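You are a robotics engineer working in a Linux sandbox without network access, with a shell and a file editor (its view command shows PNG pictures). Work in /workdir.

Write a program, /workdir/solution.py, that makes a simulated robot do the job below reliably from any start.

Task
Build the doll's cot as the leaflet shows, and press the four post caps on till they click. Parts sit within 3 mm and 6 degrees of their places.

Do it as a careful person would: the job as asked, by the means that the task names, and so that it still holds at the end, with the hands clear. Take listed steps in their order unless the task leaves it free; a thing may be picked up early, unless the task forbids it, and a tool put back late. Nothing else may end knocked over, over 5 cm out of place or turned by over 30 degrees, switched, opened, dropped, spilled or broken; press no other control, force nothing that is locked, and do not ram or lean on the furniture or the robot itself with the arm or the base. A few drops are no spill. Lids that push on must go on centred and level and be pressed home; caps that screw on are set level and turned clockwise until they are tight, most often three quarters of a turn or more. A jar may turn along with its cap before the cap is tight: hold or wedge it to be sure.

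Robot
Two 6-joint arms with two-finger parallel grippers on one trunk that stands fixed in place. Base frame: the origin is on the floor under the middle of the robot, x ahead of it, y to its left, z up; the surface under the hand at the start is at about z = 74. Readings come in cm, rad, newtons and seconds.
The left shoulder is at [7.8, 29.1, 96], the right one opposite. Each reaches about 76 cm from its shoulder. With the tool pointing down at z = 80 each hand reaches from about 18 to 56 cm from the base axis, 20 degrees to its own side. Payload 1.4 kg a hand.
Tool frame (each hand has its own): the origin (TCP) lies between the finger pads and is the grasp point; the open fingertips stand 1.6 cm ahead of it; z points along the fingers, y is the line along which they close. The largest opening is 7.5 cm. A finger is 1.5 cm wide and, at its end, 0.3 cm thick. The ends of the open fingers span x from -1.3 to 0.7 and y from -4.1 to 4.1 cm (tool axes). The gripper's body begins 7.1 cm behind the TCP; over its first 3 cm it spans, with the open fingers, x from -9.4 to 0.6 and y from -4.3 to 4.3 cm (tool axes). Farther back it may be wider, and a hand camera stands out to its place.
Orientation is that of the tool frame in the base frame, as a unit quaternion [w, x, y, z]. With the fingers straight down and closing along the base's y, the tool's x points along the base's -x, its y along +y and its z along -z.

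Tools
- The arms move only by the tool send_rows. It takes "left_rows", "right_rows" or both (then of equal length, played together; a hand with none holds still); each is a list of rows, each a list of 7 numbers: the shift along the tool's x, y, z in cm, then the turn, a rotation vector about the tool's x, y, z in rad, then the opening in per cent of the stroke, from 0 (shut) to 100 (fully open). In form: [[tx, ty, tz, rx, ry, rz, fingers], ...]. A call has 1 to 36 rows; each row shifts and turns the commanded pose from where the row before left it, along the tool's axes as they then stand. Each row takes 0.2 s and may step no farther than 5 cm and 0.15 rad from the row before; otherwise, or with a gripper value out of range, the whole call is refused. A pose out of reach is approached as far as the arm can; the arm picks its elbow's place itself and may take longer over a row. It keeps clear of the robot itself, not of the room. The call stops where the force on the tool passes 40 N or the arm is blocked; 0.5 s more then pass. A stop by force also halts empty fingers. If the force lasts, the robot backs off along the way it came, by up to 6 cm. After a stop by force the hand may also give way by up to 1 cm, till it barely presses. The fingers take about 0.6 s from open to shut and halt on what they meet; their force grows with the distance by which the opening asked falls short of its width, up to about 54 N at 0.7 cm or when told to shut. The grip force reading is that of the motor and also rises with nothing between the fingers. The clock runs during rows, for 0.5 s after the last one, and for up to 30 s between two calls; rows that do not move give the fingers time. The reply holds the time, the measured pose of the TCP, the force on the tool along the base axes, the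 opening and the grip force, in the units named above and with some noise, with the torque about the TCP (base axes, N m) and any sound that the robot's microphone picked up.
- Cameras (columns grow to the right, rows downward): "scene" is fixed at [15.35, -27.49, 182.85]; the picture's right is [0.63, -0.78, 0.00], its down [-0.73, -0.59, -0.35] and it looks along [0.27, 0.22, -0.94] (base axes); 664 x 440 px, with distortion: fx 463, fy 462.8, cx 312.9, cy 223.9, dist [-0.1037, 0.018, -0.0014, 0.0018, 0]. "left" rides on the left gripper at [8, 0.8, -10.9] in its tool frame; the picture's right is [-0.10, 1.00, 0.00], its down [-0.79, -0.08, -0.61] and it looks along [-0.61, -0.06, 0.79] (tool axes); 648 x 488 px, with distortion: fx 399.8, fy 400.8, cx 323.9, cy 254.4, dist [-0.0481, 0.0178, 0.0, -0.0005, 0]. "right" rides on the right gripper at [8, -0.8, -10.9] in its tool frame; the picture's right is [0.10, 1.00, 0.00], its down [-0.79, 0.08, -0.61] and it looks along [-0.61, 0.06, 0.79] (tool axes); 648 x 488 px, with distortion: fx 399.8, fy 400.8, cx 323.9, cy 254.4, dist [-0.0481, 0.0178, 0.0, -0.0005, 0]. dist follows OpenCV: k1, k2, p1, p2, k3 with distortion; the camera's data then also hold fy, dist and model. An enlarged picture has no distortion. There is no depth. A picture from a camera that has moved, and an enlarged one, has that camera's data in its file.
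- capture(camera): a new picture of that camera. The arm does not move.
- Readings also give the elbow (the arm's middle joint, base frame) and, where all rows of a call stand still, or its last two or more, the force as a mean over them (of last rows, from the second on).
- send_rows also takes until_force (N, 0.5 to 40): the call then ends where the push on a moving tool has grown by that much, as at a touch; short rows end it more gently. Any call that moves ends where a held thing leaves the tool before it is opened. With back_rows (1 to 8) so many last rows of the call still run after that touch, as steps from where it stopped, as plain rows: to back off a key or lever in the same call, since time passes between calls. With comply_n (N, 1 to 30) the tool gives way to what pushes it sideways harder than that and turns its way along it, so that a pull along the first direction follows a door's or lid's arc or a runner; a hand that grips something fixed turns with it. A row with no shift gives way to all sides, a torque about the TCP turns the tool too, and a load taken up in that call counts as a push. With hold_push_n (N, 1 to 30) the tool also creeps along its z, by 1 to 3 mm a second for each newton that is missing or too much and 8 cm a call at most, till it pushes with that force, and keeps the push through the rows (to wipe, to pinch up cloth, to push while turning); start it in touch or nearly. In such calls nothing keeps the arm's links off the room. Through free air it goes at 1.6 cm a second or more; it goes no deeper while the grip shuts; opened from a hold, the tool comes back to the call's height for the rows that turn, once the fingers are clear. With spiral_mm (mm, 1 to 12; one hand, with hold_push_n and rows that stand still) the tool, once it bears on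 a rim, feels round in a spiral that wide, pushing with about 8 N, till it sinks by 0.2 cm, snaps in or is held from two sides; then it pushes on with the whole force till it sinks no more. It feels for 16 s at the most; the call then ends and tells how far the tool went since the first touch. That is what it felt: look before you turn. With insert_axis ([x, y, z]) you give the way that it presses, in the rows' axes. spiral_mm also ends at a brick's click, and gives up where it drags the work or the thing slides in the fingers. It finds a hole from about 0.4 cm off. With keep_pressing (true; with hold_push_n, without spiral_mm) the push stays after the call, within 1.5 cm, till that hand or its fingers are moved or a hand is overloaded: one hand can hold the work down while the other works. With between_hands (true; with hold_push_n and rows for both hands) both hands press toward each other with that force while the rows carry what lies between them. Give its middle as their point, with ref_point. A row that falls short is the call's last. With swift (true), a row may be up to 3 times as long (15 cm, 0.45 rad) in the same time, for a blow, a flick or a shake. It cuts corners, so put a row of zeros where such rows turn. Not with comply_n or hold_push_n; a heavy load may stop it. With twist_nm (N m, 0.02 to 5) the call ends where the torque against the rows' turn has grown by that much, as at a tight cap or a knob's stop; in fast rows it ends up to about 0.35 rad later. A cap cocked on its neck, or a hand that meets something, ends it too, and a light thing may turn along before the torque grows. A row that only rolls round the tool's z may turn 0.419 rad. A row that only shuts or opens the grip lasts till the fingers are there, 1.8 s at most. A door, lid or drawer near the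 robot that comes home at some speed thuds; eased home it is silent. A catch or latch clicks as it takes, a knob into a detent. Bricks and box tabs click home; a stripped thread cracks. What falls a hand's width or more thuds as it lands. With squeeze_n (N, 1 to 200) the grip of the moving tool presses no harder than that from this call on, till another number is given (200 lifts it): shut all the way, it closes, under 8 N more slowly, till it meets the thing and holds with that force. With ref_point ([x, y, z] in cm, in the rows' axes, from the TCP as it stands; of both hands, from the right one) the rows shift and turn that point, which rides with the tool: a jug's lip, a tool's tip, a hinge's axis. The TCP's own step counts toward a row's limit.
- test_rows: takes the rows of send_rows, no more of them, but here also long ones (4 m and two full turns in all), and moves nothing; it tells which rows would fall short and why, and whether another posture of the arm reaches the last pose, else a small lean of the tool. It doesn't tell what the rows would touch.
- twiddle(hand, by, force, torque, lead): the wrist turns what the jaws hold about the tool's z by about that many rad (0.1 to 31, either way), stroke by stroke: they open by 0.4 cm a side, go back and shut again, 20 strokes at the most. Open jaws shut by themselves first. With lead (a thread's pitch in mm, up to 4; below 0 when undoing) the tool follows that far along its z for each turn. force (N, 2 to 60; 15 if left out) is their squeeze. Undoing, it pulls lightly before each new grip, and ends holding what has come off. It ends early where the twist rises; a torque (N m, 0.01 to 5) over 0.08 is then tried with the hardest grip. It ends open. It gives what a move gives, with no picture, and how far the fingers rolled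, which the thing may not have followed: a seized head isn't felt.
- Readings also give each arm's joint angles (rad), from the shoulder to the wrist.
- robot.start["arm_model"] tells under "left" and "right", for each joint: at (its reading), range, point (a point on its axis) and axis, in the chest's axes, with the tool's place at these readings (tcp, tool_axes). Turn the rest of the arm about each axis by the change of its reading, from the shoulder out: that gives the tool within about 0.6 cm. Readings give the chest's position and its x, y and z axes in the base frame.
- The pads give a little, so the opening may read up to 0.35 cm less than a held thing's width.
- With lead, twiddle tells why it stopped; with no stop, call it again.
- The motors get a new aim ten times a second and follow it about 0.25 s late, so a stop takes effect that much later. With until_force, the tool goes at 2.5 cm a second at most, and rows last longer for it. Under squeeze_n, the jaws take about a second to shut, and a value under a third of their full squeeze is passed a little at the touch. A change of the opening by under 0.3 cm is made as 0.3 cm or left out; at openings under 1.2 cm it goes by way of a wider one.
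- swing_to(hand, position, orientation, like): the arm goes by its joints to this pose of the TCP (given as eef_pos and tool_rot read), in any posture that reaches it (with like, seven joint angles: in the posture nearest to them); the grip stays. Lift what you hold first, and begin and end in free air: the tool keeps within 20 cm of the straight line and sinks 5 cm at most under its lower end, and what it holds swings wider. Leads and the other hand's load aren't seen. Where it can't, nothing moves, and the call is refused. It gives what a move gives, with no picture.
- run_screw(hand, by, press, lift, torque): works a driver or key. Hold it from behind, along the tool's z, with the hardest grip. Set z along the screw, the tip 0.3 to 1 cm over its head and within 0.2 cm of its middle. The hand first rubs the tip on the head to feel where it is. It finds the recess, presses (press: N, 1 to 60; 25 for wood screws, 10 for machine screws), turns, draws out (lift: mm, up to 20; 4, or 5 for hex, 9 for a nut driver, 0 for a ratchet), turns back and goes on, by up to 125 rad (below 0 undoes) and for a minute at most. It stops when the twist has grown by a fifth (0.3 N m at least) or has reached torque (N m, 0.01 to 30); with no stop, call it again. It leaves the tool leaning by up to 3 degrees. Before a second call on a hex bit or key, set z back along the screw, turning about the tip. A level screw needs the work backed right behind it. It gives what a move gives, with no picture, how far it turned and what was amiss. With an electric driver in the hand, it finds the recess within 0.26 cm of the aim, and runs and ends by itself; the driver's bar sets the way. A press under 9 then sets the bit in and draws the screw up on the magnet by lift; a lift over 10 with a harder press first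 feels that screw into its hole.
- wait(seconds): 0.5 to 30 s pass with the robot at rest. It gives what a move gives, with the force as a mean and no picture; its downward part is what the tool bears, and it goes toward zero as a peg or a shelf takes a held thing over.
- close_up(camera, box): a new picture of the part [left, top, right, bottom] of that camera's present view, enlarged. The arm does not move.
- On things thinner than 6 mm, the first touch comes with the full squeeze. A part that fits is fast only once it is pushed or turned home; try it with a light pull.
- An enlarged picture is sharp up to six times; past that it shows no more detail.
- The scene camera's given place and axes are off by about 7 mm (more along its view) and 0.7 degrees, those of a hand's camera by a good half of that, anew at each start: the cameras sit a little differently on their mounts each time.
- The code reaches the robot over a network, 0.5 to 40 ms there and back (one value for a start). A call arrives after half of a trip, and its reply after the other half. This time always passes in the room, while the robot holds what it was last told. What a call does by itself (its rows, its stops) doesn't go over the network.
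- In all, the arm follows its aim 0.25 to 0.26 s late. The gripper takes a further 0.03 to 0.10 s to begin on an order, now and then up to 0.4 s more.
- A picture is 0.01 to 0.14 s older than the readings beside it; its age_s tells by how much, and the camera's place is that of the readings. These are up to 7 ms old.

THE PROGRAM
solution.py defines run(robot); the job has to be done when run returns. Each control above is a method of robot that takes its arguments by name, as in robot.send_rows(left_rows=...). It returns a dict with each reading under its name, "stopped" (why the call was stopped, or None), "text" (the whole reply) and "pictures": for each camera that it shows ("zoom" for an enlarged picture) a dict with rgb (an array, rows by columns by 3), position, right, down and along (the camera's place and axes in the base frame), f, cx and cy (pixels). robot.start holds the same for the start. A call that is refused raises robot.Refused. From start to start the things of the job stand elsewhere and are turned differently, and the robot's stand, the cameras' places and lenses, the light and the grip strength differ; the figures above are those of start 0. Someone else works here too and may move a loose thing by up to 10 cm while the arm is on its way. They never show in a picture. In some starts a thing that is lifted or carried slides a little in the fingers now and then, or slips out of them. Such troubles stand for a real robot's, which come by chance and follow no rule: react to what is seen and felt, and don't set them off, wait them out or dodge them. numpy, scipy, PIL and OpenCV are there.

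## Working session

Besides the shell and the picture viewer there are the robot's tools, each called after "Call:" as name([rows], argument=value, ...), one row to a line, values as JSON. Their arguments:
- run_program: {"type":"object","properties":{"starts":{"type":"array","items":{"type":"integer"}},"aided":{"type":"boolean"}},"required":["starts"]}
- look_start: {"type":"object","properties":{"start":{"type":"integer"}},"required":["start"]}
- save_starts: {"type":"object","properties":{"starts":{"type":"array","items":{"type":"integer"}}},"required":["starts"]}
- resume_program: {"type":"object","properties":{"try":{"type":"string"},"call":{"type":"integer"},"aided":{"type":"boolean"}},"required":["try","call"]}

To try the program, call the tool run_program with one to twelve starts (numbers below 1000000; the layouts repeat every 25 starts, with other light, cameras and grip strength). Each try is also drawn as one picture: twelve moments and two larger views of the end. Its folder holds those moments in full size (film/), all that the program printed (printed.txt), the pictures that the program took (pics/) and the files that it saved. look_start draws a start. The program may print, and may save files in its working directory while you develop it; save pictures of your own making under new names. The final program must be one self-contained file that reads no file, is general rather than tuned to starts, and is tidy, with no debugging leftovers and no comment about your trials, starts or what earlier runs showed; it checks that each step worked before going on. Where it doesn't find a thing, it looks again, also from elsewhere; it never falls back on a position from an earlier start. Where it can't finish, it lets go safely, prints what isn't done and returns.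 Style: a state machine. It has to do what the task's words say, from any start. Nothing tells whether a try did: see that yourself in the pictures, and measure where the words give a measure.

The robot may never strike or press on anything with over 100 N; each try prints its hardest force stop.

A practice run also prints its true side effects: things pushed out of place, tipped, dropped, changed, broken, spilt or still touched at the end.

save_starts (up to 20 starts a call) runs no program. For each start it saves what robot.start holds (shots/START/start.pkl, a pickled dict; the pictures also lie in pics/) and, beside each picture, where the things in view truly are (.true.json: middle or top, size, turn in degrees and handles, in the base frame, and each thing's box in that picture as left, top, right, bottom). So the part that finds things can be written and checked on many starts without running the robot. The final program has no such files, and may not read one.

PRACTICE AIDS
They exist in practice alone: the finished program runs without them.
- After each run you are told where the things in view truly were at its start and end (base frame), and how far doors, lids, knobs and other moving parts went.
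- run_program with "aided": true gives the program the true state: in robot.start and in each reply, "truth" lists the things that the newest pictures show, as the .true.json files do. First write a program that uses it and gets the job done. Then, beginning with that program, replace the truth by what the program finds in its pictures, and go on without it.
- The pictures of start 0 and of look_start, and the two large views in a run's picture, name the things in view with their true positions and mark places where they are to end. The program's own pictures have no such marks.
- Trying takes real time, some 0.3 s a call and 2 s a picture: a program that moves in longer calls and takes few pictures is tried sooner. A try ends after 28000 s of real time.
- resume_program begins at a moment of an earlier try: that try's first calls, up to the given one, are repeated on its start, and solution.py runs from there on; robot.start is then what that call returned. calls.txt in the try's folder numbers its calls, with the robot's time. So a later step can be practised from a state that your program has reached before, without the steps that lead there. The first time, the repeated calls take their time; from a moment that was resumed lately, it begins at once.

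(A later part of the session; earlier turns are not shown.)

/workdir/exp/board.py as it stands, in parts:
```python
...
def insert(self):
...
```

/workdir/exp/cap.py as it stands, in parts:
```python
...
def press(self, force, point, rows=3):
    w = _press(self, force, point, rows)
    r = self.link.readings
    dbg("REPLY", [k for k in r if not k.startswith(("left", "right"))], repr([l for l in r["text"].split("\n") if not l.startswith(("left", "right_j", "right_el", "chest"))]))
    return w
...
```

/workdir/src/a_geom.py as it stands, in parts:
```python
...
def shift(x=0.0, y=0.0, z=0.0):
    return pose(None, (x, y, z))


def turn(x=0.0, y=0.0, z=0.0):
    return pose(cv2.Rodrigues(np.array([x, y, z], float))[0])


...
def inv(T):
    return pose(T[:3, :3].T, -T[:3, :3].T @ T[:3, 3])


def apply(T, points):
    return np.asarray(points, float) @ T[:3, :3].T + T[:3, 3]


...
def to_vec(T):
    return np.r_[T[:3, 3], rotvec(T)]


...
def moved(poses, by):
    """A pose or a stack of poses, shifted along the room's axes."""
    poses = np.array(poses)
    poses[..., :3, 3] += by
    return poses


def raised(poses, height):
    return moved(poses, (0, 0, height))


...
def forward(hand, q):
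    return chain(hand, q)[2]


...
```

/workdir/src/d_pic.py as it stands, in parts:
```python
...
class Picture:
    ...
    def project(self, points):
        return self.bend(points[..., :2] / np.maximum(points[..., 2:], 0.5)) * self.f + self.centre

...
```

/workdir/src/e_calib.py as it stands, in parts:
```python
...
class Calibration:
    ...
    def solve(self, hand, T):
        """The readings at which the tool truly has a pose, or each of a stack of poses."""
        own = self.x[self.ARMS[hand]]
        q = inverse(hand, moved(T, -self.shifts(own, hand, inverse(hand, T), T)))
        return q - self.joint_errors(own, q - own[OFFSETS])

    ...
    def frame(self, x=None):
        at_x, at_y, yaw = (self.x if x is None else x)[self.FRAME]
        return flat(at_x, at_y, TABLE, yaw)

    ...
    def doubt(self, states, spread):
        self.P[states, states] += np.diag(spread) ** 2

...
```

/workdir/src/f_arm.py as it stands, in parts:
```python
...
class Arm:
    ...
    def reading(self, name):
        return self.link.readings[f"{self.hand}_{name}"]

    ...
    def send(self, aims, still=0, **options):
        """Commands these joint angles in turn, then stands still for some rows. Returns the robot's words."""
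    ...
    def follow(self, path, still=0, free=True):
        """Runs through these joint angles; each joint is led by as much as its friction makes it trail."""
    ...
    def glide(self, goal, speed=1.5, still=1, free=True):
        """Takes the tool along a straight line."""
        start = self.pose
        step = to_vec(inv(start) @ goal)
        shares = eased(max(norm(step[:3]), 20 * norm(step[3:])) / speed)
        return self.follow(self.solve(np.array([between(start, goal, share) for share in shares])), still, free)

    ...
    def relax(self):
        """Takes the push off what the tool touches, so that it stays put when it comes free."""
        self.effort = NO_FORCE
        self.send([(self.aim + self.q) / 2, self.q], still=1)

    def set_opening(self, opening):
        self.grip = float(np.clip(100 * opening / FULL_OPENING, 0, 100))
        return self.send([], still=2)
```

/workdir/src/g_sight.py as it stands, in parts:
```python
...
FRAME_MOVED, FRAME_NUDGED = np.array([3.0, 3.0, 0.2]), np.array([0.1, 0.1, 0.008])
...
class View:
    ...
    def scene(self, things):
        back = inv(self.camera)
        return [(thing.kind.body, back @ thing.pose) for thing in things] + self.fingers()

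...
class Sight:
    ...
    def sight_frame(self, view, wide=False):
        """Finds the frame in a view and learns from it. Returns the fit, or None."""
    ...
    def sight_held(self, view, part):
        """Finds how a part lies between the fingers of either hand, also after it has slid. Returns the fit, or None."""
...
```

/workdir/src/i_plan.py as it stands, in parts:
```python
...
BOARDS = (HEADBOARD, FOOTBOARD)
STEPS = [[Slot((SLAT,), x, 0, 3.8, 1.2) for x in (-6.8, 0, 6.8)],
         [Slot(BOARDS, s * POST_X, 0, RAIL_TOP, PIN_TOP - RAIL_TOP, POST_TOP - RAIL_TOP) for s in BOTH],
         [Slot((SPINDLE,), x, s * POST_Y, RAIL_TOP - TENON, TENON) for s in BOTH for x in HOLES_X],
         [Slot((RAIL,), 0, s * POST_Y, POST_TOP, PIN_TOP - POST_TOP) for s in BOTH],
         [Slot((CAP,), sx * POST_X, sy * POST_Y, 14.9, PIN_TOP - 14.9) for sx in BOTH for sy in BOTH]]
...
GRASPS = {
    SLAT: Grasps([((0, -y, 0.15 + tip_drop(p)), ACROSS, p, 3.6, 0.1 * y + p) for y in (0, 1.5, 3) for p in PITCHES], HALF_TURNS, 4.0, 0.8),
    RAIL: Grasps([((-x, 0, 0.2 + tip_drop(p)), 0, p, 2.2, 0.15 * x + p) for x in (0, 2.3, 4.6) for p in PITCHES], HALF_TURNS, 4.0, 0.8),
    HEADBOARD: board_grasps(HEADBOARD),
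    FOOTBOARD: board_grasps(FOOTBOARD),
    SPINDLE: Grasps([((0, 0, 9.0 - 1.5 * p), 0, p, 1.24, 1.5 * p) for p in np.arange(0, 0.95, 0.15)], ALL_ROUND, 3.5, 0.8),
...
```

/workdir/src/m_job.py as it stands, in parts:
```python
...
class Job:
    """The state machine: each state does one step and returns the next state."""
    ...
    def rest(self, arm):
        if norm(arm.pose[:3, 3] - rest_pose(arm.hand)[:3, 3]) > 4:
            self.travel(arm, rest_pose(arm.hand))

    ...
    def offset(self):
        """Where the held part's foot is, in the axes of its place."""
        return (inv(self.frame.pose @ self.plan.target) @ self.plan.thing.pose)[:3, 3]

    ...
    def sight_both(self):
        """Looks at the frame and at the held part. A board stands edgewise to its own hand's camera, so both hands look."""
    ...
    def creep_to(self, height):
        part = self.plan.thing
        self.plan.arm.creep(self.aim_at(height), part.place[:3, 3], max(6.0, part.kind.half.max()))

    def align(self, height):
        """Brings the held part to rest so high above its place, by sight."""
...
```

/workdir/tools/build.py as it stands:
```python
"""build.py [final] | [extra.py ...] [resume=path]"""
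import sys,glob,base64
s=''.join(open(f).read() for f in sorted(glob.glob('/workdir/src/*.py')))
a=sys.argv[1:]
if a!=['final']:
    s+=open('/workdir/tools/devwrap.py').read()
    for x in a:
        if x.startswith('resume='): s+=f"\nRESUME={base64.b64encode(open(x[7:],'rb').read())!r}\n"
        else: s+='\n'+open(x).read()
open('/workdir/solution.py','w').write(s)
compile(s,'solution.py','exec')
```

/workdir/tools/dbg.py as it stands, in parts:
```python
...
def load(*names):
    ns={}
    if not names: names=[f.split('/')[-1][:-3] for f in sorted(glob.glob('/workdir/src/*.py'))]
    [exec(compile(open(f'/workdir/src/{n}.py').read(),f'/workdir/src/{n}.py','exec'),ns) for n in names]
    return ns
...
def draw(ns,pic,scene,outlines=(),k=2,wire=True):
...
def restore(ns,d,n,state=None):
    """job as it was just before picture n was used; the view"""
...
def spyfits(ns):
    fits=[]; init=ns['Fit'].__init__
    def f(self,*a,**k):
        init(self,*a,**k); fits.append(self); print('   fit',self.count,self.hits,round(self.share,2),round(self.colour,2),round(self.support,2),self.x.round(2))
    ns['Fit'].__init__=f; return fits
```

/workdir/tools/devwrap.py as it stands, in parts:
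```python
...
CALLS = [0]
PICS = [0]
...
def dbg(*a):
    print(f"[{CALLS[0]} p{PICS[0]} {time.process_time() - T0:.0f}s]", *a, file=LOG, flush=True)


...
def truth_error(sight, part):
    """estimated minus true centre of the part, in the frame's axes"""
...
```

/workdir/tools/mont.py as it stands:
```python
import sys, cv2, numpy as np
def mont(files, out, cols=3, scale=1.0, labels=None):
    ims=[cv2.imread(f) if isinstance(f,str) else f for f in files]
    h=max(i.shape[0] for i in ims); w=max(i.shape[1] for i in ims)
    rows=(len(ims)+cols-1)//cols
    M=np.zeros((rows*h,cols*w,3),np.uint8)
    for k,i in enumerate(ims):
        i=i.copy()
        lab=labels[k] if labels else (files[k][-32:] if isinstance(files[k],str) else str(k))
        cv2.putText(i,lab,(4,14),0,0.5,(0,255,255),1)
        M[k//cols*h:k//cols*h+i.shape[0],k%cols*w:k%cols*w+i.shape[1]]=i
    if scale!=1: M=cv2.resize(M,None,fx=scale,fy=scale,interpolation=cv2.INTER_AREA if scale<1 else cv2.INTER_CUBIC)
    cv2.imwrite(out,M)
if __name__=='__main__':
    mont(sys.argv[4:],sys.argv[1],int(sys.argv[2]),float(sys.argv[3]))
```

```bash
cd /workdir; cat > /tmp/b1.py <<'E'
import sys,re,numpy as np
for d in sys.argv[1:]:
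    print(d); line=''
    for l in open(d+'/log.txt'):
        t=l.split('] ',1)[-1].strip(); n=[float(x) for x in re.findall(r'-?\d+\.?\d*',t[2:])]
        if t.startswith('== take'): print(t)
        if t.startswith('TRIAL'): line=f"{l.split()[1]:4s} e={n[0]:5.2f},{n[1]:5.2f},{n[2]:4.1f} r{n[3]:.0f} err={n[10]:5.2f},{n[11]:5.2f},{n[12]:5.2f}"
        if t.startswith('R0'): line+=f" |0 {n[0]:5.2f} {n[1]+5.75:5.2f} {n[2]:5.2f} xB{n[3]:5.2f}"
        if t.startswith('R1'): line+=f" |1 {n[2]:5.2f} {n[5]:5.2f}"
        if t.startswith('R2'): print(line+f" |V x {n[0]:5.2f} {n[3]:5.2f} y {n[1]+5.75:5.2f} z {n[2]:5.2f} {n[5]:5.2f}", 'IN' if max(n[2],n[5])<-.3 else 'A' if n[2]<-.3 else 'B' if n[5]<-.3 else '-')
E
python3 /tmp/b1.py runs/021_start*
```

```text
runs/021_start15
== take left headboard [56. 21.] to [11.9 -0.   5. ] pitch 1.20 at [0.  0.  9.9] cost 3.3
p30  e= 0.00, 0.00, 0.0 r1 err= 0.10,-0.04,-0.09 |0 -0.00  0.41 -0.29 xB-0.07 |1 -0.97 -0.56 |1 -1.15 -1.21 |V x -0.10 -0.12 y -0.11 z -1.08 -1.14 IN
p40  e= 0.00, 0.00, 0.2 r1 err= 0.12, 0.12,-0.10 |0 -0.13  0.63 -0.24 xB-0.11 |1 -0.78 -0.43 |1 -1.02 -1.07 |V x -0.04 -0.10 y -0.02 z -0.93 -1.00 IN
p48  e= 0.00, 0.00,-0.2 r1 err= 0.07,-0.04,-0.03 |0 -0.19  0.14 -0.33 xB-0.18 |1 -0.99 -0.63 |1 -1.13 -1.19 |V x -0.08 -0.07 y -0.06 z -1.07 -1.09 IN
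p58  e= 0.00, 0.20, 0.0 r1 err= 0.19,-0.03,-0.11 |0 -0.04  0.42 -0.40 xB 0.10 |1 -0.57 -0.10 |1 -0.79 -0.85 |V x -0.09  0.03 y -0.12 z -0.70 -0.78 IN
p66  e= 0.00,-0.20, 0.0 r1 err= 0.13, 0.10,-0.10 |0  0.00  0.31 -0.19 xB-0.13 |1 -0.49 -0.09 |1 -1.10 -1.13 |V x  0.11 -0.06 y -0.07 z -1.01 -1.07 IN
p74  e= 0.15, 0.15, 0.0 r1 err= 0.03,-0.04,-0.01 |0  0.04  0.75 -0.43 xB 0.12 |1 -0.66 -0.28 |1 -1.08 -1.16 |V x -0.06 -0.14 y -0.06 z -1.03 -1.14 IN
p82  e=-0.15,-0.15, 0.0 r1 err= 0.11, 0.07,-0.07 |0 -0.03  0.58 -0.33 xB 0.08 |1 -0.67 -0.32 |1 -1.04 -1.10 |V x -0.01 -0.01 y -0.09 z -0.96 -1.02 IN
p90  e= 0.25, 0.00, 0.0 r1 err= 0.13, 0.09,-0.04 |0  0.13  0.38 -0.03 xB-0.06 |1 -0.52 -0.07 |1 -0.96 -1.00 |V x  0.01 -0.15 y -0.12 z -0.88 -0.95 IN
p98  e=-0.25, 0.00, 0.0 r1 err= 0.14,-0.02,-0.02 |0 -0.27  0.64 -0.09 xB 0.10 |1 -0.15  0.34 |1 -0.14 -0.10 |V x -0.83 -0.61 y  0.03 z -0.03 -0.00 -
p104 e= 0.15, 0.15, 0.0 r0 err= 0.12, 0.02,-0.04 |0  0.11  0.41 -0.18 xB 0.34 |1 -0.54 -0.10 |1 -1.02 -1.08 |V x -0.05 -0.11 y  0.01 z -0.99 -1.04 IN
p114 e=-0.15,-0.15, 0.0 r0 err= 0.13, 0.02,-0.06 |0 -0.14  0.22 -0.50 xB-0.13 |1 -0.44 -0.06 |1 -0.96 -1.03 |V x  0.04  0.03 y -0.06 z -0.91 -0.96 IN
p122 e= 0.00, 0.00, 0.0 r0 err= 0.13, 0.12,-0.11 |0  0.17  0.43 -0.07 xB 0.24 |1 -0.66 -0.27 |1 -0.97 -1.03 |V x -0.02  0.02 y -0.10 z -0.89 -0.96 IN
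runs/021_start22
== take left headboard [50. 10.] to [11.9 -0.   5. ] pitch 1.05 at [0.  0.  9.9] cost 2.0
p30  e= 0.00, 0.00, 0.0 r1 err= 0.17,-0.02,-0.06 |0  0.02  0.39 -0.02 xB 0.03 |1 -0.66 -0.23 |1 -1.33 -1.37 |V x -0.34 -0.29 y -0.09 z -1.32 -1.39 IN
p40  e= 0.00, 0.00, 0.2 r1 err= 0.10,-0.12,-0.16 |0 -0.13  0.64 -0.16 xB-0.07 |1 -0.38  0.16 |1 -0.32 -0.14 |V x  0.54  0.43 y  0.63 z -0.36 -0.22 A
p48  e= 0.00, 0.00,-0.2 r1 err= 0.06, 0.04,-0.15 |0 -0.28  0.33 -0.01 xB-0.32 |1 -0.63 -0.20 |1 -1.09 -1.10 |V x -0.48 -0.38 y -0.00 z -1.11 -1.16 IN
p56  e= 0.00, 0.20, 0.0 r1 err= 0.14,-0.00,-0.15 |0 -0.00  0.54 -0.02 xB 0.17 |1 -0.41  0.07 |1 -0.46 -0.23 |V x  0.29  0.43 y  0.74 z -0.46 -0.19 A
p64  e= 0.00,-0.20, 0.0 r1 err= 0.23, 0.02,-0.16 |0  0.02  0.76 -0.28 xB-0.20 |1 -0.30  0.20 |1 -0.28 -0.22 |V x -0.00 -0.12 y -0.03 z -0.25 -0.21 -
p74  e= 0.15, 0.15, 0.0 r1 err= 0.33,-0.10,-0.22 |0  0.32  0.55 -0.21 xB 0.26 |1 -0.27  0.16 |1 -0.26 -0.14 |V x  0.23  0.37 y  0.11 z -0.26 -0.16 -
p80  e=-0.15,-0.15, 0.0 r1 err= 0.21, 0.06,-0.17 |0 -0.09  0.37  0.08 xB-0.06 |1 -0.35  0.12 |1 -0.30 -0.22 |V x  0.01  0.13 y  0.17 z -0.22 -0.22 -
p90  e= 0.25, 0.00, 0.0 r1 err= 0.10, 0.11,-0.10 |0  0.10  0.47 -0.21 xB-0.24 |1 -0.40  0.07 |1 -0.37 -0.19 |V x  0.42  0.22 y  0.59 z -0.41 -0.20 A
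p98  e=-0.25, 0.00, 0.0 r1 err= 0.16,-0.06,-0.17 |0 -0.17  0.34 -0.09 xB 0.14 |1 -0.41  0.06 |1 -0.27 -0.16 |V x -0.09  0.28 y  0.19 z -0.24 -0.19 -
p106 e= 0.15, 0.15, 0.0 r0 err= 0.07,-0.05,-0.18 |0 -0.19  0.59 -0.14 xB-0.25 |1 -0.29  0.14 |1 -0.26 -0.16 |V x  0.32  0.44 y  0.19 z -0.25 -0.15 -
p116 e=-0.15,-0.15, 0.0 r0 err= 0.15,-0.04,-0.19 |0 -0.23  0.55 -0.10 xB-0.18 |1 -0.28  0.21 |1 -0.25 -0.18 |V x  0.06  0.23 y  0.16 z -0.26 -0.21 -
p124 e= 0.00, 0.00, 0.0 r0 err= 0.12,-0.06,-0.17 |0 -0.27  0.56 -0.24 xB-0.28 |1 -0.25  0.22 |1 -0.29 -0.22 |V x  0.15  0.36 y  0.21 z -0.26 -0.23 -
runs/021_start5
== take right footboard [51. -2.] to [11.9  0.   5. ] pitch 0.60 at [0. 0. 7.] cost 1.3
p26  e= 0.00, 0.00, 0.0 r1 err=-0.09,-0.12,-0.08 |0  0.04  0.49 -0.29 xB 0.01 |1 -0.43  0.04 |1 -1.13 -1.15 |V x  0.17  0.20 y  0.09 z -1.15 -1.15 IN
p34  e= 0.00, 0.00, 0.2 r1 err=-0.15,-0.11,-0.08 |0 -0.05  0.69 -0.20 xB-0.03 |1 -0.34  0.04 |1 -1.05 -1.10 |V x  0.25  0.21 y  0.13 z -1.08 -1.14 IN
p42  e= 0.00, 0.00,-0.2 r1 err=-0.12,-0.12,-0.10 |0 -0.04  0.29 -0.19 xB-0.03 |1 -0.34  0.16 |1 -1.14 -1.15 |V x  0.24  0.30 y  0.04 z -1.18 -1.20 IN
p52  e= 0.00, 0.20, 0.0 r1 err=-0.13,-0.10,-0.12 |0 -0.12  0.34 -0.00 xB 0.08 |1 -0.35  0.08 |1 -1.07 -1.10 |V x  0.26  0.38 y  0.04 z -1.11 -1.14 IN
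p60  e= 0.00,-0.20, 0.0 r1 err=-0.15, 0.04,-0.08 |0 -0.01  0.34 -0.18 xB-0.20 |1 -0.34  0.03 |1 -1.11 -1.19 |V x  0.27  0.14 y  0.12 z -1.12 -1.17 IN
p70  e= 0.15, 0.15, 0.0 r1 err=-0.18,-0.05,-0.05 |0  0.09  0.54 -0.09 xB 0.09 |1 -0.29  0.06 |1 -1.10 -1.15 |V x  0.24  0.20 y  0.03 z -1.13 -1.19 IN
p80  e=-0.15,-0.15, 0.0 r1 err=-0.21,-0.04,-0.07 |0 -0.05  0.31 -0.12 xB-0.04 |1 -0.35 -0.03 |1 -1.05 -1.12 |V x  0.36  0.33 y  0.02 z -1.11 -1.17 IN
p86  e= 0.25, 0.00, 0.0 r1 err=-0.18, 0.04,-0.07 |0  0.34  0.41 -0.26 xB 0.10 |1 -0.31  0.03 |1 -0.95 -1.02 |V x  0.45  0.28 y  0.06 z -0.99 -1.06 IN
p94  e=-0.25, 0.00, 0.0 r1 err=-0.14,-0.04,-0.05 |0 -0.12  0.30 -0.23 xB 0.11 |1 -0.18  0.25 |1 -0.25 -0.18 |V x -0.79 -0.71 y  0.42 z -0.20 -0.15 -
p104 e= 0.15, 0.15, 0.0 r0 err=-0.22,-0.05,-0.09 |0  0.36  0.47 -0.34 xB 0.41 |1 -0.56 -0.20 |1 -0.96 -1.05 |V x  0.37  0.34 y  0.10 z -0.99 -1.08 IN
p114 e=-0.15,-0.15, 0.0 r0 err=-0.20,-0.08,-0.05 |0 -0.71  0.84  0.35 xB-0.71 |1 -0.24  0.15 |1 -0.28 -0.22 |V x -0.75 -0.92 y  0.32 z -0.21 -0.16 -
p122 e= 0.00, 0.00, 0.0 r0 err=-0.17, 0.03,-0.04 |0  0.09  0.37 -0.23 xB 0.10 |1 -0.22  0.16 |1 -0.25 -0.19 |V x -0.53 -0.65 y  0.33 z -0.20 -0.15 -
runs/021_start6
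== take right footboard [42.  4.] to [-11.9   0.    5. ] pitch 0.30 at [ 0.  -1.9  6.7] cost 1.7
p28  e= 0.00, 0.00, 0.0 r1 err=-0.01,-0.01,-0.02 |0 -0.04  0.37 -0.20 xB 0.04 |1 -0.56 -0.14 |1 -1.06 -1.04 |V x  0.13  0.15 y  0.05 z -1.05 -1.01 IN
p34  e= 0.00, 0.00, 0.2 r1 err=-0.11, 0.02,-0.00 |0 -0.02  0.66 -0.09 xB-0.01 |1 -0.55 -0.13 |1 -1.14 -1.16 |V x  0.11  0.16 y  0.05 z -1.17 -1.18 IN
p40  e= 0.00, 0.00,-0.2 r1 err=-0.11,-0.01,-0.02 |0  0.01  0.14 -0.13 xB-0.00 |1 -0.51 -0.04 |1 -1.07 -0.99 |V x  0.17  0.18 y  0.10 z -1.00 -0.90 IN
p46  e= 0.00, 0.20, 0.0 r1 err=-0.11, 0.02,-0.07 |0 -0.01  0.34 -0.14 xB 0.18 |1 -0.44 -0.02 |1 -1.02 -0.95 |V x  0.15  0.22 y  0.12 z -1.03 -0.93 IN
p54  e= 0.00,-0.20, 0.0 r1 err=-0.10,-0.07,-0.08 |0  0.14  0.24 -0.20 xB-0.05 |1 -0.53 -0.04 |1 -0.96 -0.87 |V x  0.30  0.11 y  0.12 z -0.96 -0.84 IN
p62  e= 0.15, 0.15, 0.0 r1 err=-0.10, 0.07,-0.06 |0  0.18  0.21 -0.25 xB 0.16 |1 -0.56 -0.10 |1 -1.08 -1.01 |V x  0.19  0.15 y  0.09 z -1.08 -0.98 IN
p70  e=-0.15,-0.15, 0.0 r1 err=-0.12, 0.03,-0.11 |0 -0.15  0.42 -0.16 xB-0.16 |1 -0.13  0.41 |1 -0.19  0.01 |V x -0.29 -0.35 y  0.19 z -0.20  0.01 -
p78  e= 0.25, 0.00, 0.0 r1 err=-0.04,-0.01,-0.06 |0  0.26  0.20 -0.30 xB-0.00 |1 -0.59 -0.11 |1 -0.97 -0.89 |V x  0.24  0.04 y  0.15 z -0.97 -0.86 IN
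p86  e=-0.25, 0.00, 0.0 r1 err=-0.12,-0.00,-0.05 |0 -0.20  0.16 -0.12 xB 0.03 |1 -0.16  0.43 |1 -0.21  0.01 |V x -0.23 -0.12 y  0.23 z -0.17  0.03 -
p96  e= 0.15, 0.15, 0.0 r0 err=-0.08,-0.06,-0.07 |0  0.22  0.36 -0.15 xB 0.19 |1 -0.39  0.04 |1 -0.98 -0.93 |V x  0.25  0.16 y  0.11 z -1.03 -0.96 IN
p104 e=-0.15,-0.15, 0.0 r0 err=-0.10,-0.05,-0.05 |0 -0.14  0.22 -0.15 xB-0.13 |1 -0.15  0.28 |1 -0.19 -0.06 |V x -0.12 -0.26 y  0.04 z -0.18 -0.06 -
p112 e= 0.00, 0.00, 0.0 r0 err=-0.02,-0.00,-0.05 |0 -0.27  0.44 -0.15 xB-0.28 |1 -0.15  0.39 |1 -0.17 -0.01 |V x  0.01 -0.08 y  0.21 z -0.20 -0.02 -
```

```bash
cd /workdir && grep -n -A16 "TRIAL 0 0 0 1" runs/021_start22/log.txt | cut -c1-220; grep -n -A14 "TRIAL 0 0 0 1" runs/021_start5/log.txt | cut -c1-220; cat /tmp/d1.py
```

```text
50:[93 p30 20s] TRIAL 0 0 0 1 [-0.047 -5.34   0.446 -0.081  6.153  0.852] (array([ 0.17, -0.02, -0.06]), 2)
51-[96 p30 20s]   R0 [ 0.021 -5.358 -0.016  0.033  6.134  0.412]
52-[97 p30 20s]   R1 [-0.053 -5.54  -0.662 -0.001  5.952 -0.233]
53-[98 p30 20s]   R1 [-0.311 -5.854 -1.335 -0.343  5.646 -1.37 ]
54-[99 p31 20s] frame in 31 right 299 0.93 0.89 0.84 x=0.9 [ 40.438 -24.484   1.572]
55-[99 p31 20s]   held in 31 n=125 0.74 0.72 0.27 x=0.5 [-0.011 -0.004  0.034  0.     0.004  0.005] ERR (array([ 0.12, -0.1 , -0.16]), 1)
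56-[100 p32 20s] frame in 32 left None [ 40.441 -24.478   1.572]
57-[100 p32 20s]   R2 [-0.335 -5.839 -1.318 -0.295  5.661 -1.391] [ 40.441 -24.478   1.572] [-0.011 -0.004  0.034  0.     0.004  0.005] (array([ 0.12, -0.1 , -0.16]), 1)
58-[103 p33 20s] frame in 33 right 305 0.96 0.91 0.90 x=0.3 [ 40.446 -24.481   1.572]
59-[103 p33 20s]   held in 33 n=136 0.81 0.75 0.52 x=0.6 [-0.008 -0.005  0.048 -0.     0.002  0.007] ERR (array([ 0.16, -0.06, -0.04]), 1)
60-[104 p34 20s] frame in 34 left None [ 40.446 -24.479   1.572]
61-[109 p35 20s] frame in 35 right 303 0.97 0.91 0.92 x=0.4 [ 40.449 -24.478   1.572]
62-[109 p35 21s]   held in 35 n=136 0.82 0.77 0.54 x=0.7 [-0.006 -0.006  0.076 -0.001  0.002  0.008] ERR (array([ 0.1 , -0.07, -0.08]), 2)
63-[110 p36 21s] frame in 36 left None [ 40.447 -24.478   1.572]
64-[110 p36 21s] miss [ 0.15  -0.112  0.185 -0.06  -0.058 -0.021] seen [ 0.082 -0.161  0.203 -0.068 -0.06  -0.029]
65-[115 p37 21s] frame in 37 right 302 0.91 0.86 0.86 x=2.4 [ 40.46  -24.478   1.571]
66-[115 p37 21s]   held in 37 n=136 0.85 0.80 0.63 x=0.7 [-0.015 -0.004  0.067 -0.001  0.     0.009] ERR (array([ 0.08, -0.07, -0.14]), 3)
42:[80 p26 16s] TRIAL 0 0 0 1 [ 0.098 -5.263  0.496  0.129  6.229  0.908] (array([-0.09, -0.12, -0.08]), 2)
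43-[83 p26 16s]   R0 [ 0.041 -5.261 -0.288  0.015  6.23   0.167]
44-[84 p26 16s]   R1 [ 0.219 -5.248 -0.429  0.258  6.243  0.037]
45-[85 p26 16s]   R1 [ 0.26  -5.616 -1.129  0.336  5.884 -1.154]
46-[86 p27 16s] frame in 27 left 618 0.89 0.83 0.75 x=0.7 [ 37.033 -25.001   1.351]
47-[86 p27 16s]   held in 27 n=114 0.88 0.86 0.70 x=0.3 [ 0.131 -0.004  0.022  0.007 -0.003 -0.006] ERR (array([-0.18, -0.2 , -0.15]), 0)
48-[87 p28 16s] frame in 28 right 177 0.96 0.95 0.20 x=0.8 [ 37.027 -25.025   1.35 ]
49-[87 p28 16s]   R2 [ 0.165 -5.661 -1.15   0.199  5.839 -1.152] [ 37.027 -25.025   1.35 ] [ 0.131 -0.007  0.005  0.008 -0.003 -0.006] (array([-0.12, -0.18, -0.13]), 0)
50-[90 p29 16s] frame in 29 left 631 0.93 0.90 0.82 x=0.6 [ 37.032 -25.023   1.35 ]
51-[90 p29 16s]   held in 29 n=131 0.83 0.80 0.58 x=0.7 [ 0.143 -0.008  0.02   0.008 -0.004 -0.007] ERR (array([-0.1 , -0.12, -0.09]), 0)
52-[91 p30 16s] frame in 30 right 158 1.00 1.00 1.00 x=0.7 [ 37.033 -25.031   1.35 ]
53-[97 p31 16s] frame in 31 left 607 0.92 0.89 0.77 x=0.6 [ 37.036 -25.03    1.35 ]
54-[97 p31 16s]   held in 31 n=127 0.83 0.81 0.54 x=0.6 [ 0.132 -0.013  0.007  0.008 -0.004 -0.008] ERR (array([ 0.  , -0.02, -0.03]), 2)
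55-[98 p32 16s] frame in 32 right 144 1.00 1.00 1.00 x=0.9 [ 37.047 -25.015   1.351]
56-[98 p32 16s] miss [ 0.051  0.019  0.026 -0.001 -0.016 -0.022] seen [ 0.022  0.177  0.013  0.008 -0.018  0.002]
import sys; sys.path.insert(0,'/workdir/tools')
from dbg import *
ns=load(); globals().update(ns); fits=spyfits(ns); ims=[]
for s,n,what in((22,21,'f'),(5,66,'h'),(6,70,'h'),(15,28,'h'),(15,21,'h'),(5,54,"h")):
    job,v=restore(ns,f'runs/017_start{s}',n); print(s,n); fits.clear()
    job.sight.sight_frame(v)
    if what=='h': fits.clear(); job.sight.sight_held(v,job.plan.thing)
    f=fits[0]
    im=draw(ns,v.picture,f.scene,f.outlines,k=2,wire=False)
    ims.append(im[0:720,330:980] if what=='h' else cv2.resize(im,None,fx=.5,fy=.5,interpolation=cv2.INTER_AREA))
mont(ims,'/tmp/m.png',3,0.8)
```

```bash
cd /workdir && cat > /tmp/d2.py <<'E'
import sys; sys.path.insert(0,'/workdir/tools')
from dbg import *
ns=load(); globals().update(ns); fits=spyfits(ns); ims=[]
for s,n in((22,31),(5,27),(6,29),(15,31)):
    job,v=restore(ns,f'runs/021_start{s}',n); print(s,n,v.hand); fits.clear()
    ff=job.sight.sight_frame(v)
    f=job.sight.sight_held(v,job.plan.thing)
    print('cam in board axes',inv(f.pose)[:3,3])
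    k=4
    im=draw(ns,v.picture,f.scene,f.outlines,k=k,wire=False)
    for o in ff.outlines:
        for p in v.picture.project(apply(ff.scene[o.index][1],o.points)): cv2.circle(im,(int((p[0]+.5)*k),int((p[1]+.5)*k)),1,(255,255,0),-1)
    c=(v.picture.project(apply(f.pose,(0,0,3)))*k).astype(int)
    im=np.pad(im,((400,400),(500,500),(0,0)))[c[1]+50:c[1]+750,c[0]+50:c[0]+950]
    ims.append(im[::-1,::-1].copy())
mont(ims,'/tmp/m.png',2,1.0)
E
python3 /tmp/d2.py
```

```text
22 31 right
   fit 302 279 0.92 0.89 0.83 [ 0.96  0.17  0.14 -0.19  0.15  0.78]
   fit 125 94 0.75 0.72 0.3 [-0.02 -0.25 -0.13  0.17  0.23 -0.08]
   fit 125 101 0.81 0.77 0.38 [-0.08 -0.06 -0.05  0.08  0.42 -0.17]
   fit 125 100 0.8 0.77 0.34 [-0.08 -0.06 -0.05  0.08  0.43 -0.17]
cam in board axes [28.384 -4.48  21.883]
5 27 left
   fit 615 550 0.89 0.84 0.76 [-0.29  0.49 -0.39  0.36  0.49 -0.07]
   fit 115 100 0.87 0.85 0.7 [ 0.1  -0.05 -0.27  0.17 -0.13  0.04]
cam in board axes [-24.427 -14.916  21.585]
6 29 left
   fit 433 394 0.91 0.91 0.77 [-0.93  0.34  0.12  0.25  0.1   0.25]
   fit 112 92 0.82 0.78 0.63 [ 0.1   0.24 -0.04 -0.19 -0.18  0.1 ]
cam in board axes [-43.035  -9.229  29.874]
15 31 right
   fit 325 294 0.9 0.86 0.82 [-0.09  0.23 -0.22 -0.05  0.07  0.19]
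   fit 127 93 0.73 0.69 0.47 [-0.17  0.01  0.62 -0.02  0.01  0.03]
   fit 127 92 0.72 0.68 0.45 [-0.18  0.    0.2   0.02  0.07  0.06]
   fit 127 93 0.73 0.69 0.43 [-0.17  0.01  0.21  0.02  0.06  0.08]
cam in board axes [29.155  2.515 21.142]
```

View /tmp/m.png

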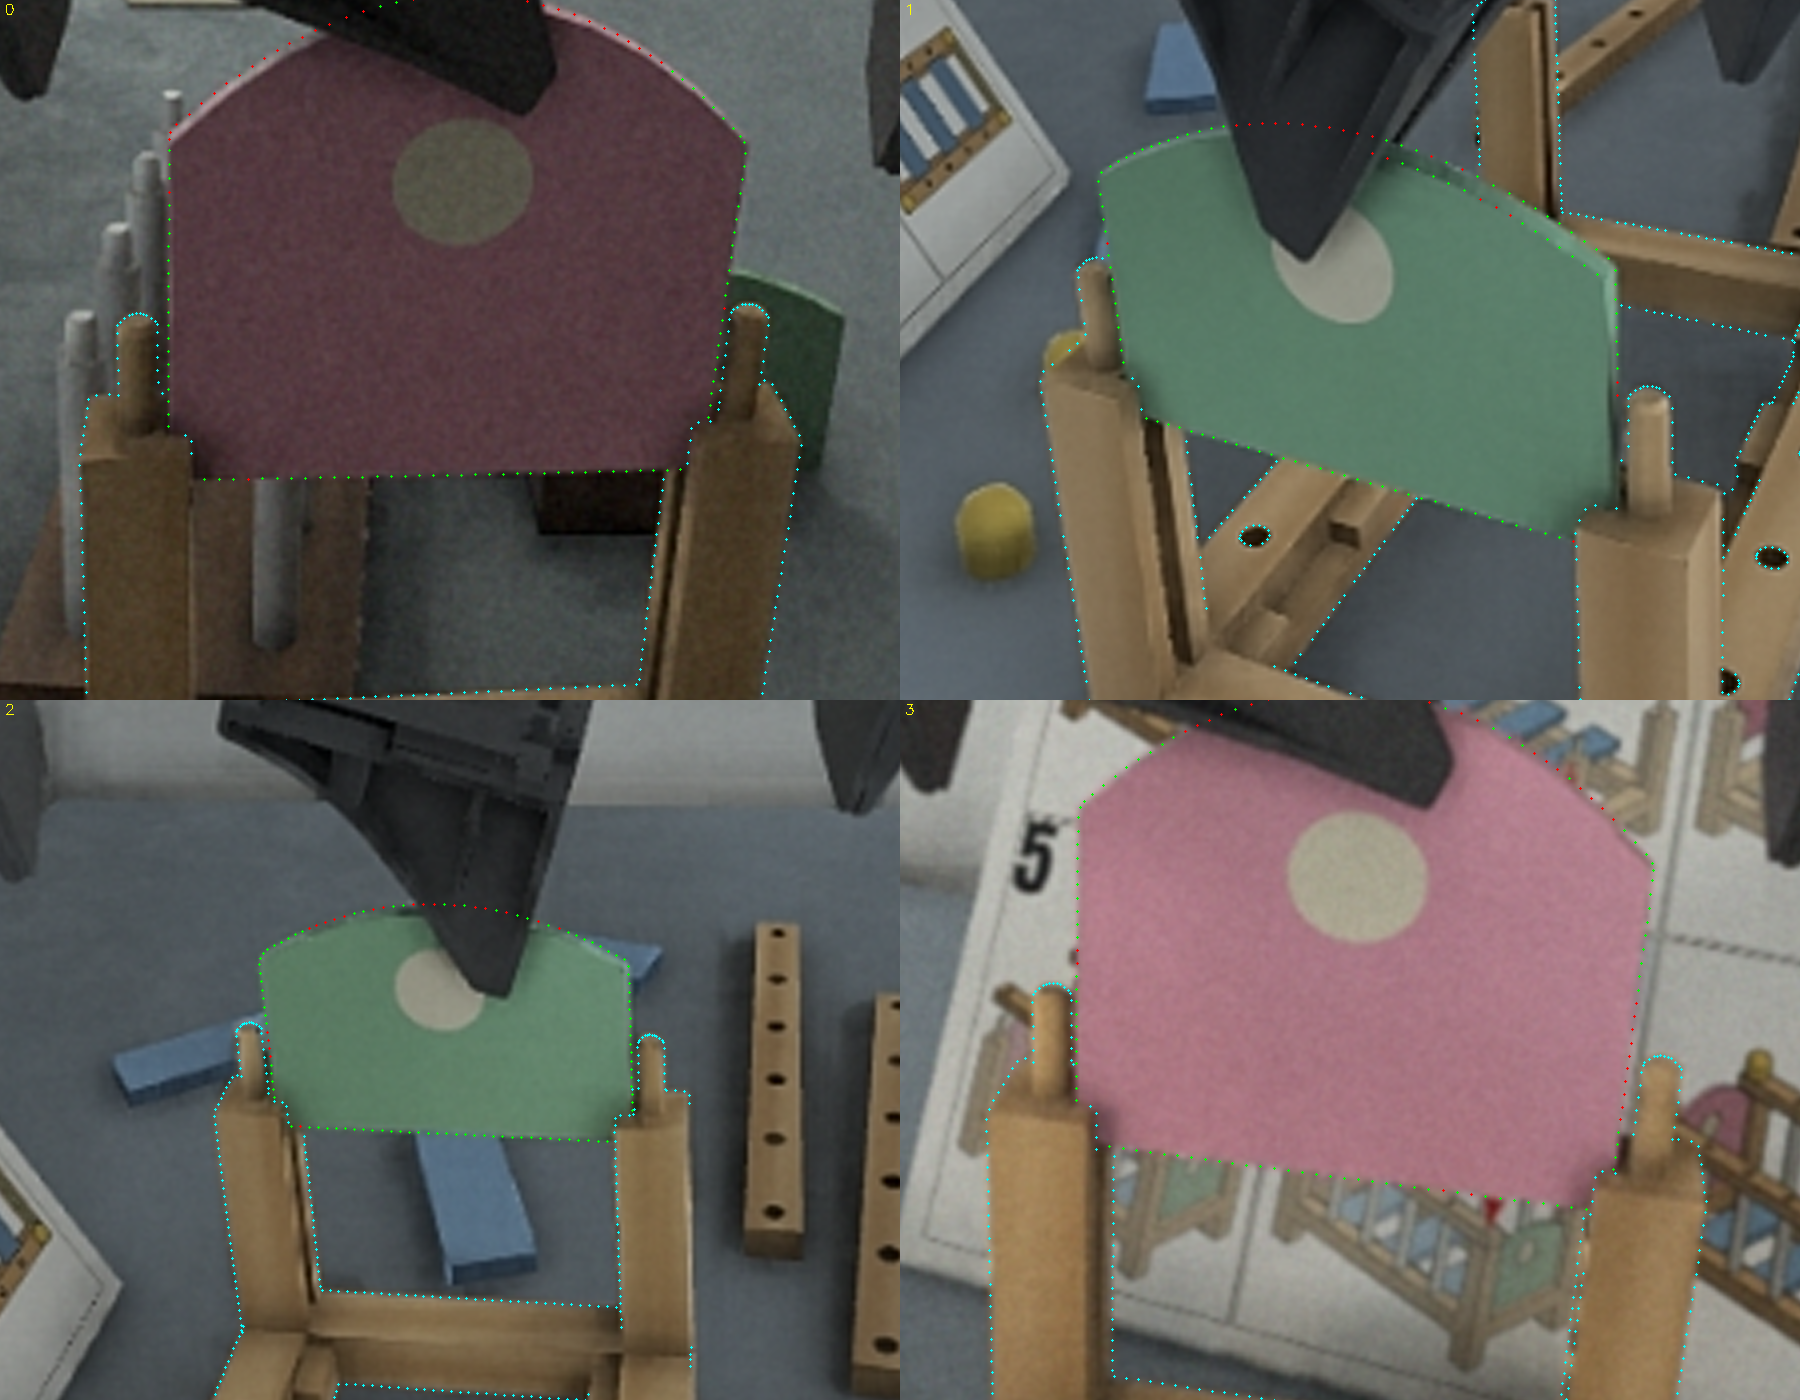

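```bash
cd /workdir && cat > exp/board.py <<'E'
def cocked(x=0.0, y=0.0, roll=0.0, yaw=0.0):
    return shift(x, y - 5.75) @ turn(x=roll) @ turn(z=yaw) @ shift(y=5.75)

Job.askew = np.eye(4)
def aim_at(self, height):
    return raised(self.frame.pose @ self.plan.target @ self.askew, height) @ inv(self.plan.thing.place)
Job.aim_at = aim_at
def corners(self):
    return (apply(inv(self.frame.pose @ self.plan.target) @ self.plan.thing.pose, [(0, -5.75, 0), (0, 5.75, 0)]) - [0, 0, 8.5]).ravel()
_watch = Job.watch
def watch(self, arm, part):
    arm.set_opening(7.5); _watch(self, arm, part)
Job.watch = watch
TRIALS = [(0,0,0),(0,0,.2),(0,0,-.2),(0,.25,0),(0,-.25,0),(.25,.25,0),(-.25,-.25,0),(.25,0,0),(-.25,0,0),(0,0,0)]
def insert(self):
    plan = self.plan
    arm, part, entry = plan.arm, plan.thing, plan.slot.entries[-1]
    self.sight_both()
    self.align(plan.slot.entries[0] + 0.6)
    inward = np.sign(inv(plan.target)[0, 3])
    for ea, eb, ey in TRIALS:
        err = cocked(ea, ey, 0, -(eb - ea) / 11.5)
        self.askew = err @ cocked(-0.55 * inward, .1, .06, 0)
        self.align(entry + 0.5)
        dbg("TRIAL", ea, eb, ey, inward, corners(self), truth_error(self.sight, part))
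        for stop in (0.25, 0.0, -0.25):
            self.creep_to(entry + stop)
        corner = apply(part.place, (0, -5.75, 0))
        arm.press((0, 0, -2), corner)
        dbg("  R0", corners(self))
        axes = (self.frame.pose @ plan.target)[:3, :3]
        c0 = corners(self)
        for i in range(14):
            step = arm.solve(moved(arm.pose, axes @ (0.2 * inward, 0, 0))) - arm.solve(arm.pose)
            arm.send([arm.aim + step], still=1)
            c = corners(self)
            dbg("  S", c[:3], arm.reading("ft_force"))
            gone = (c[0] - c0[0]) * inward
            if c[2] < c0[2] - 0.22 or gone > 1.2 or 0.2 * (i + 1) - gone > 1.6:
                break
        dbg("  R1", corners(self), i)
        start, path = part.pose, []
        low = -0.69 + c0[2] - c[2]
        keys = np.array([(0, 0, 0, 0), (low / 2, -0.35, 0, 0), (low, -0.35, 0, 0), (low, -0.35, 0, .035), (low, -.35, 0, 0), (low - .1, -.35, 0, -.035), (low - .1, -.35, 0, 0), (low - .2, -.35, 0, .035), (low - .2, -.2, 0, 0)])
        for a, b in zip(keys, keys[1:]):
            for k in np.linspace(a, b, 5)[1:]:
                path.append(raised(start @ cocked(0, *k[1:]), k[0]) @ inv(part.place))
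        path = arm.solve(np.array(path))
        arm.follow(path[:8], free=False)
        dbg("  R1", corners(self), 0)
        arm.effort = np.array([0, 0, -2.5]), apply(part.place, (0, 5.75, 0))
        arm.follow(path[8:], still=1, free=False)
        dbg("  R1", corners(self), 0)
        self.askew = np.eye(4)
        self.calibration.doubt(self.calibration.FRAME, FRAME_NUDGED)
        self.calibration.doubt(self.calibration.HELD, [.1,.02,.1,.003,.03,.003])
        self.sight_both()
        dbg("  R2", corners(self), self.calibration.x[56:59], self.calibration.x[59:], truth_error(self.sight, part))
        arm.relax()
        arm.glide(raised(arm.pose, entry + 1.0 - self.offset()[2]), free=False)
        self.sight_both()
    arm = self.arms["right"] if arm.hand == "left" else self.arms["left"]
    self.rest(arm)
    R = self.link.robot
    for az in (-1.2, -0.8, -0.4, 0, 0.4, 0.8, 1.2):
        for q2 in (-0.3, -0.45, -0.6, -0.8):
            for q3, q4 in ((2.0, 1.0), (2.5, 0.6)):
                T = forward(arm.hand, np.array([az, q2, q3, q4, math.pi / 2, 0]))
                r = R.test_rows(**{arm.hand + "_rows": [[*map(float, to_vec(inv(forward(arm.hand, arm.aim)) @ T)), 100]]})
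                dbg("SELF", arm.hand, az, q2, q3, T[:3, 3].round(), r["text"][:260])
    return None
Job.insert = insert
del STEPS[0]
_init = Job.__init__
def init(self, robot):
    _init(self, robot)
    for k in BOARDS:
        GRASPS[k].costs[-9:] -= 0.9
Job.__init__ = init
END = lambda job: print(CALLS, PICS)
E
python3 tools/build.py exp/board.py
```

```text
(no output)
```

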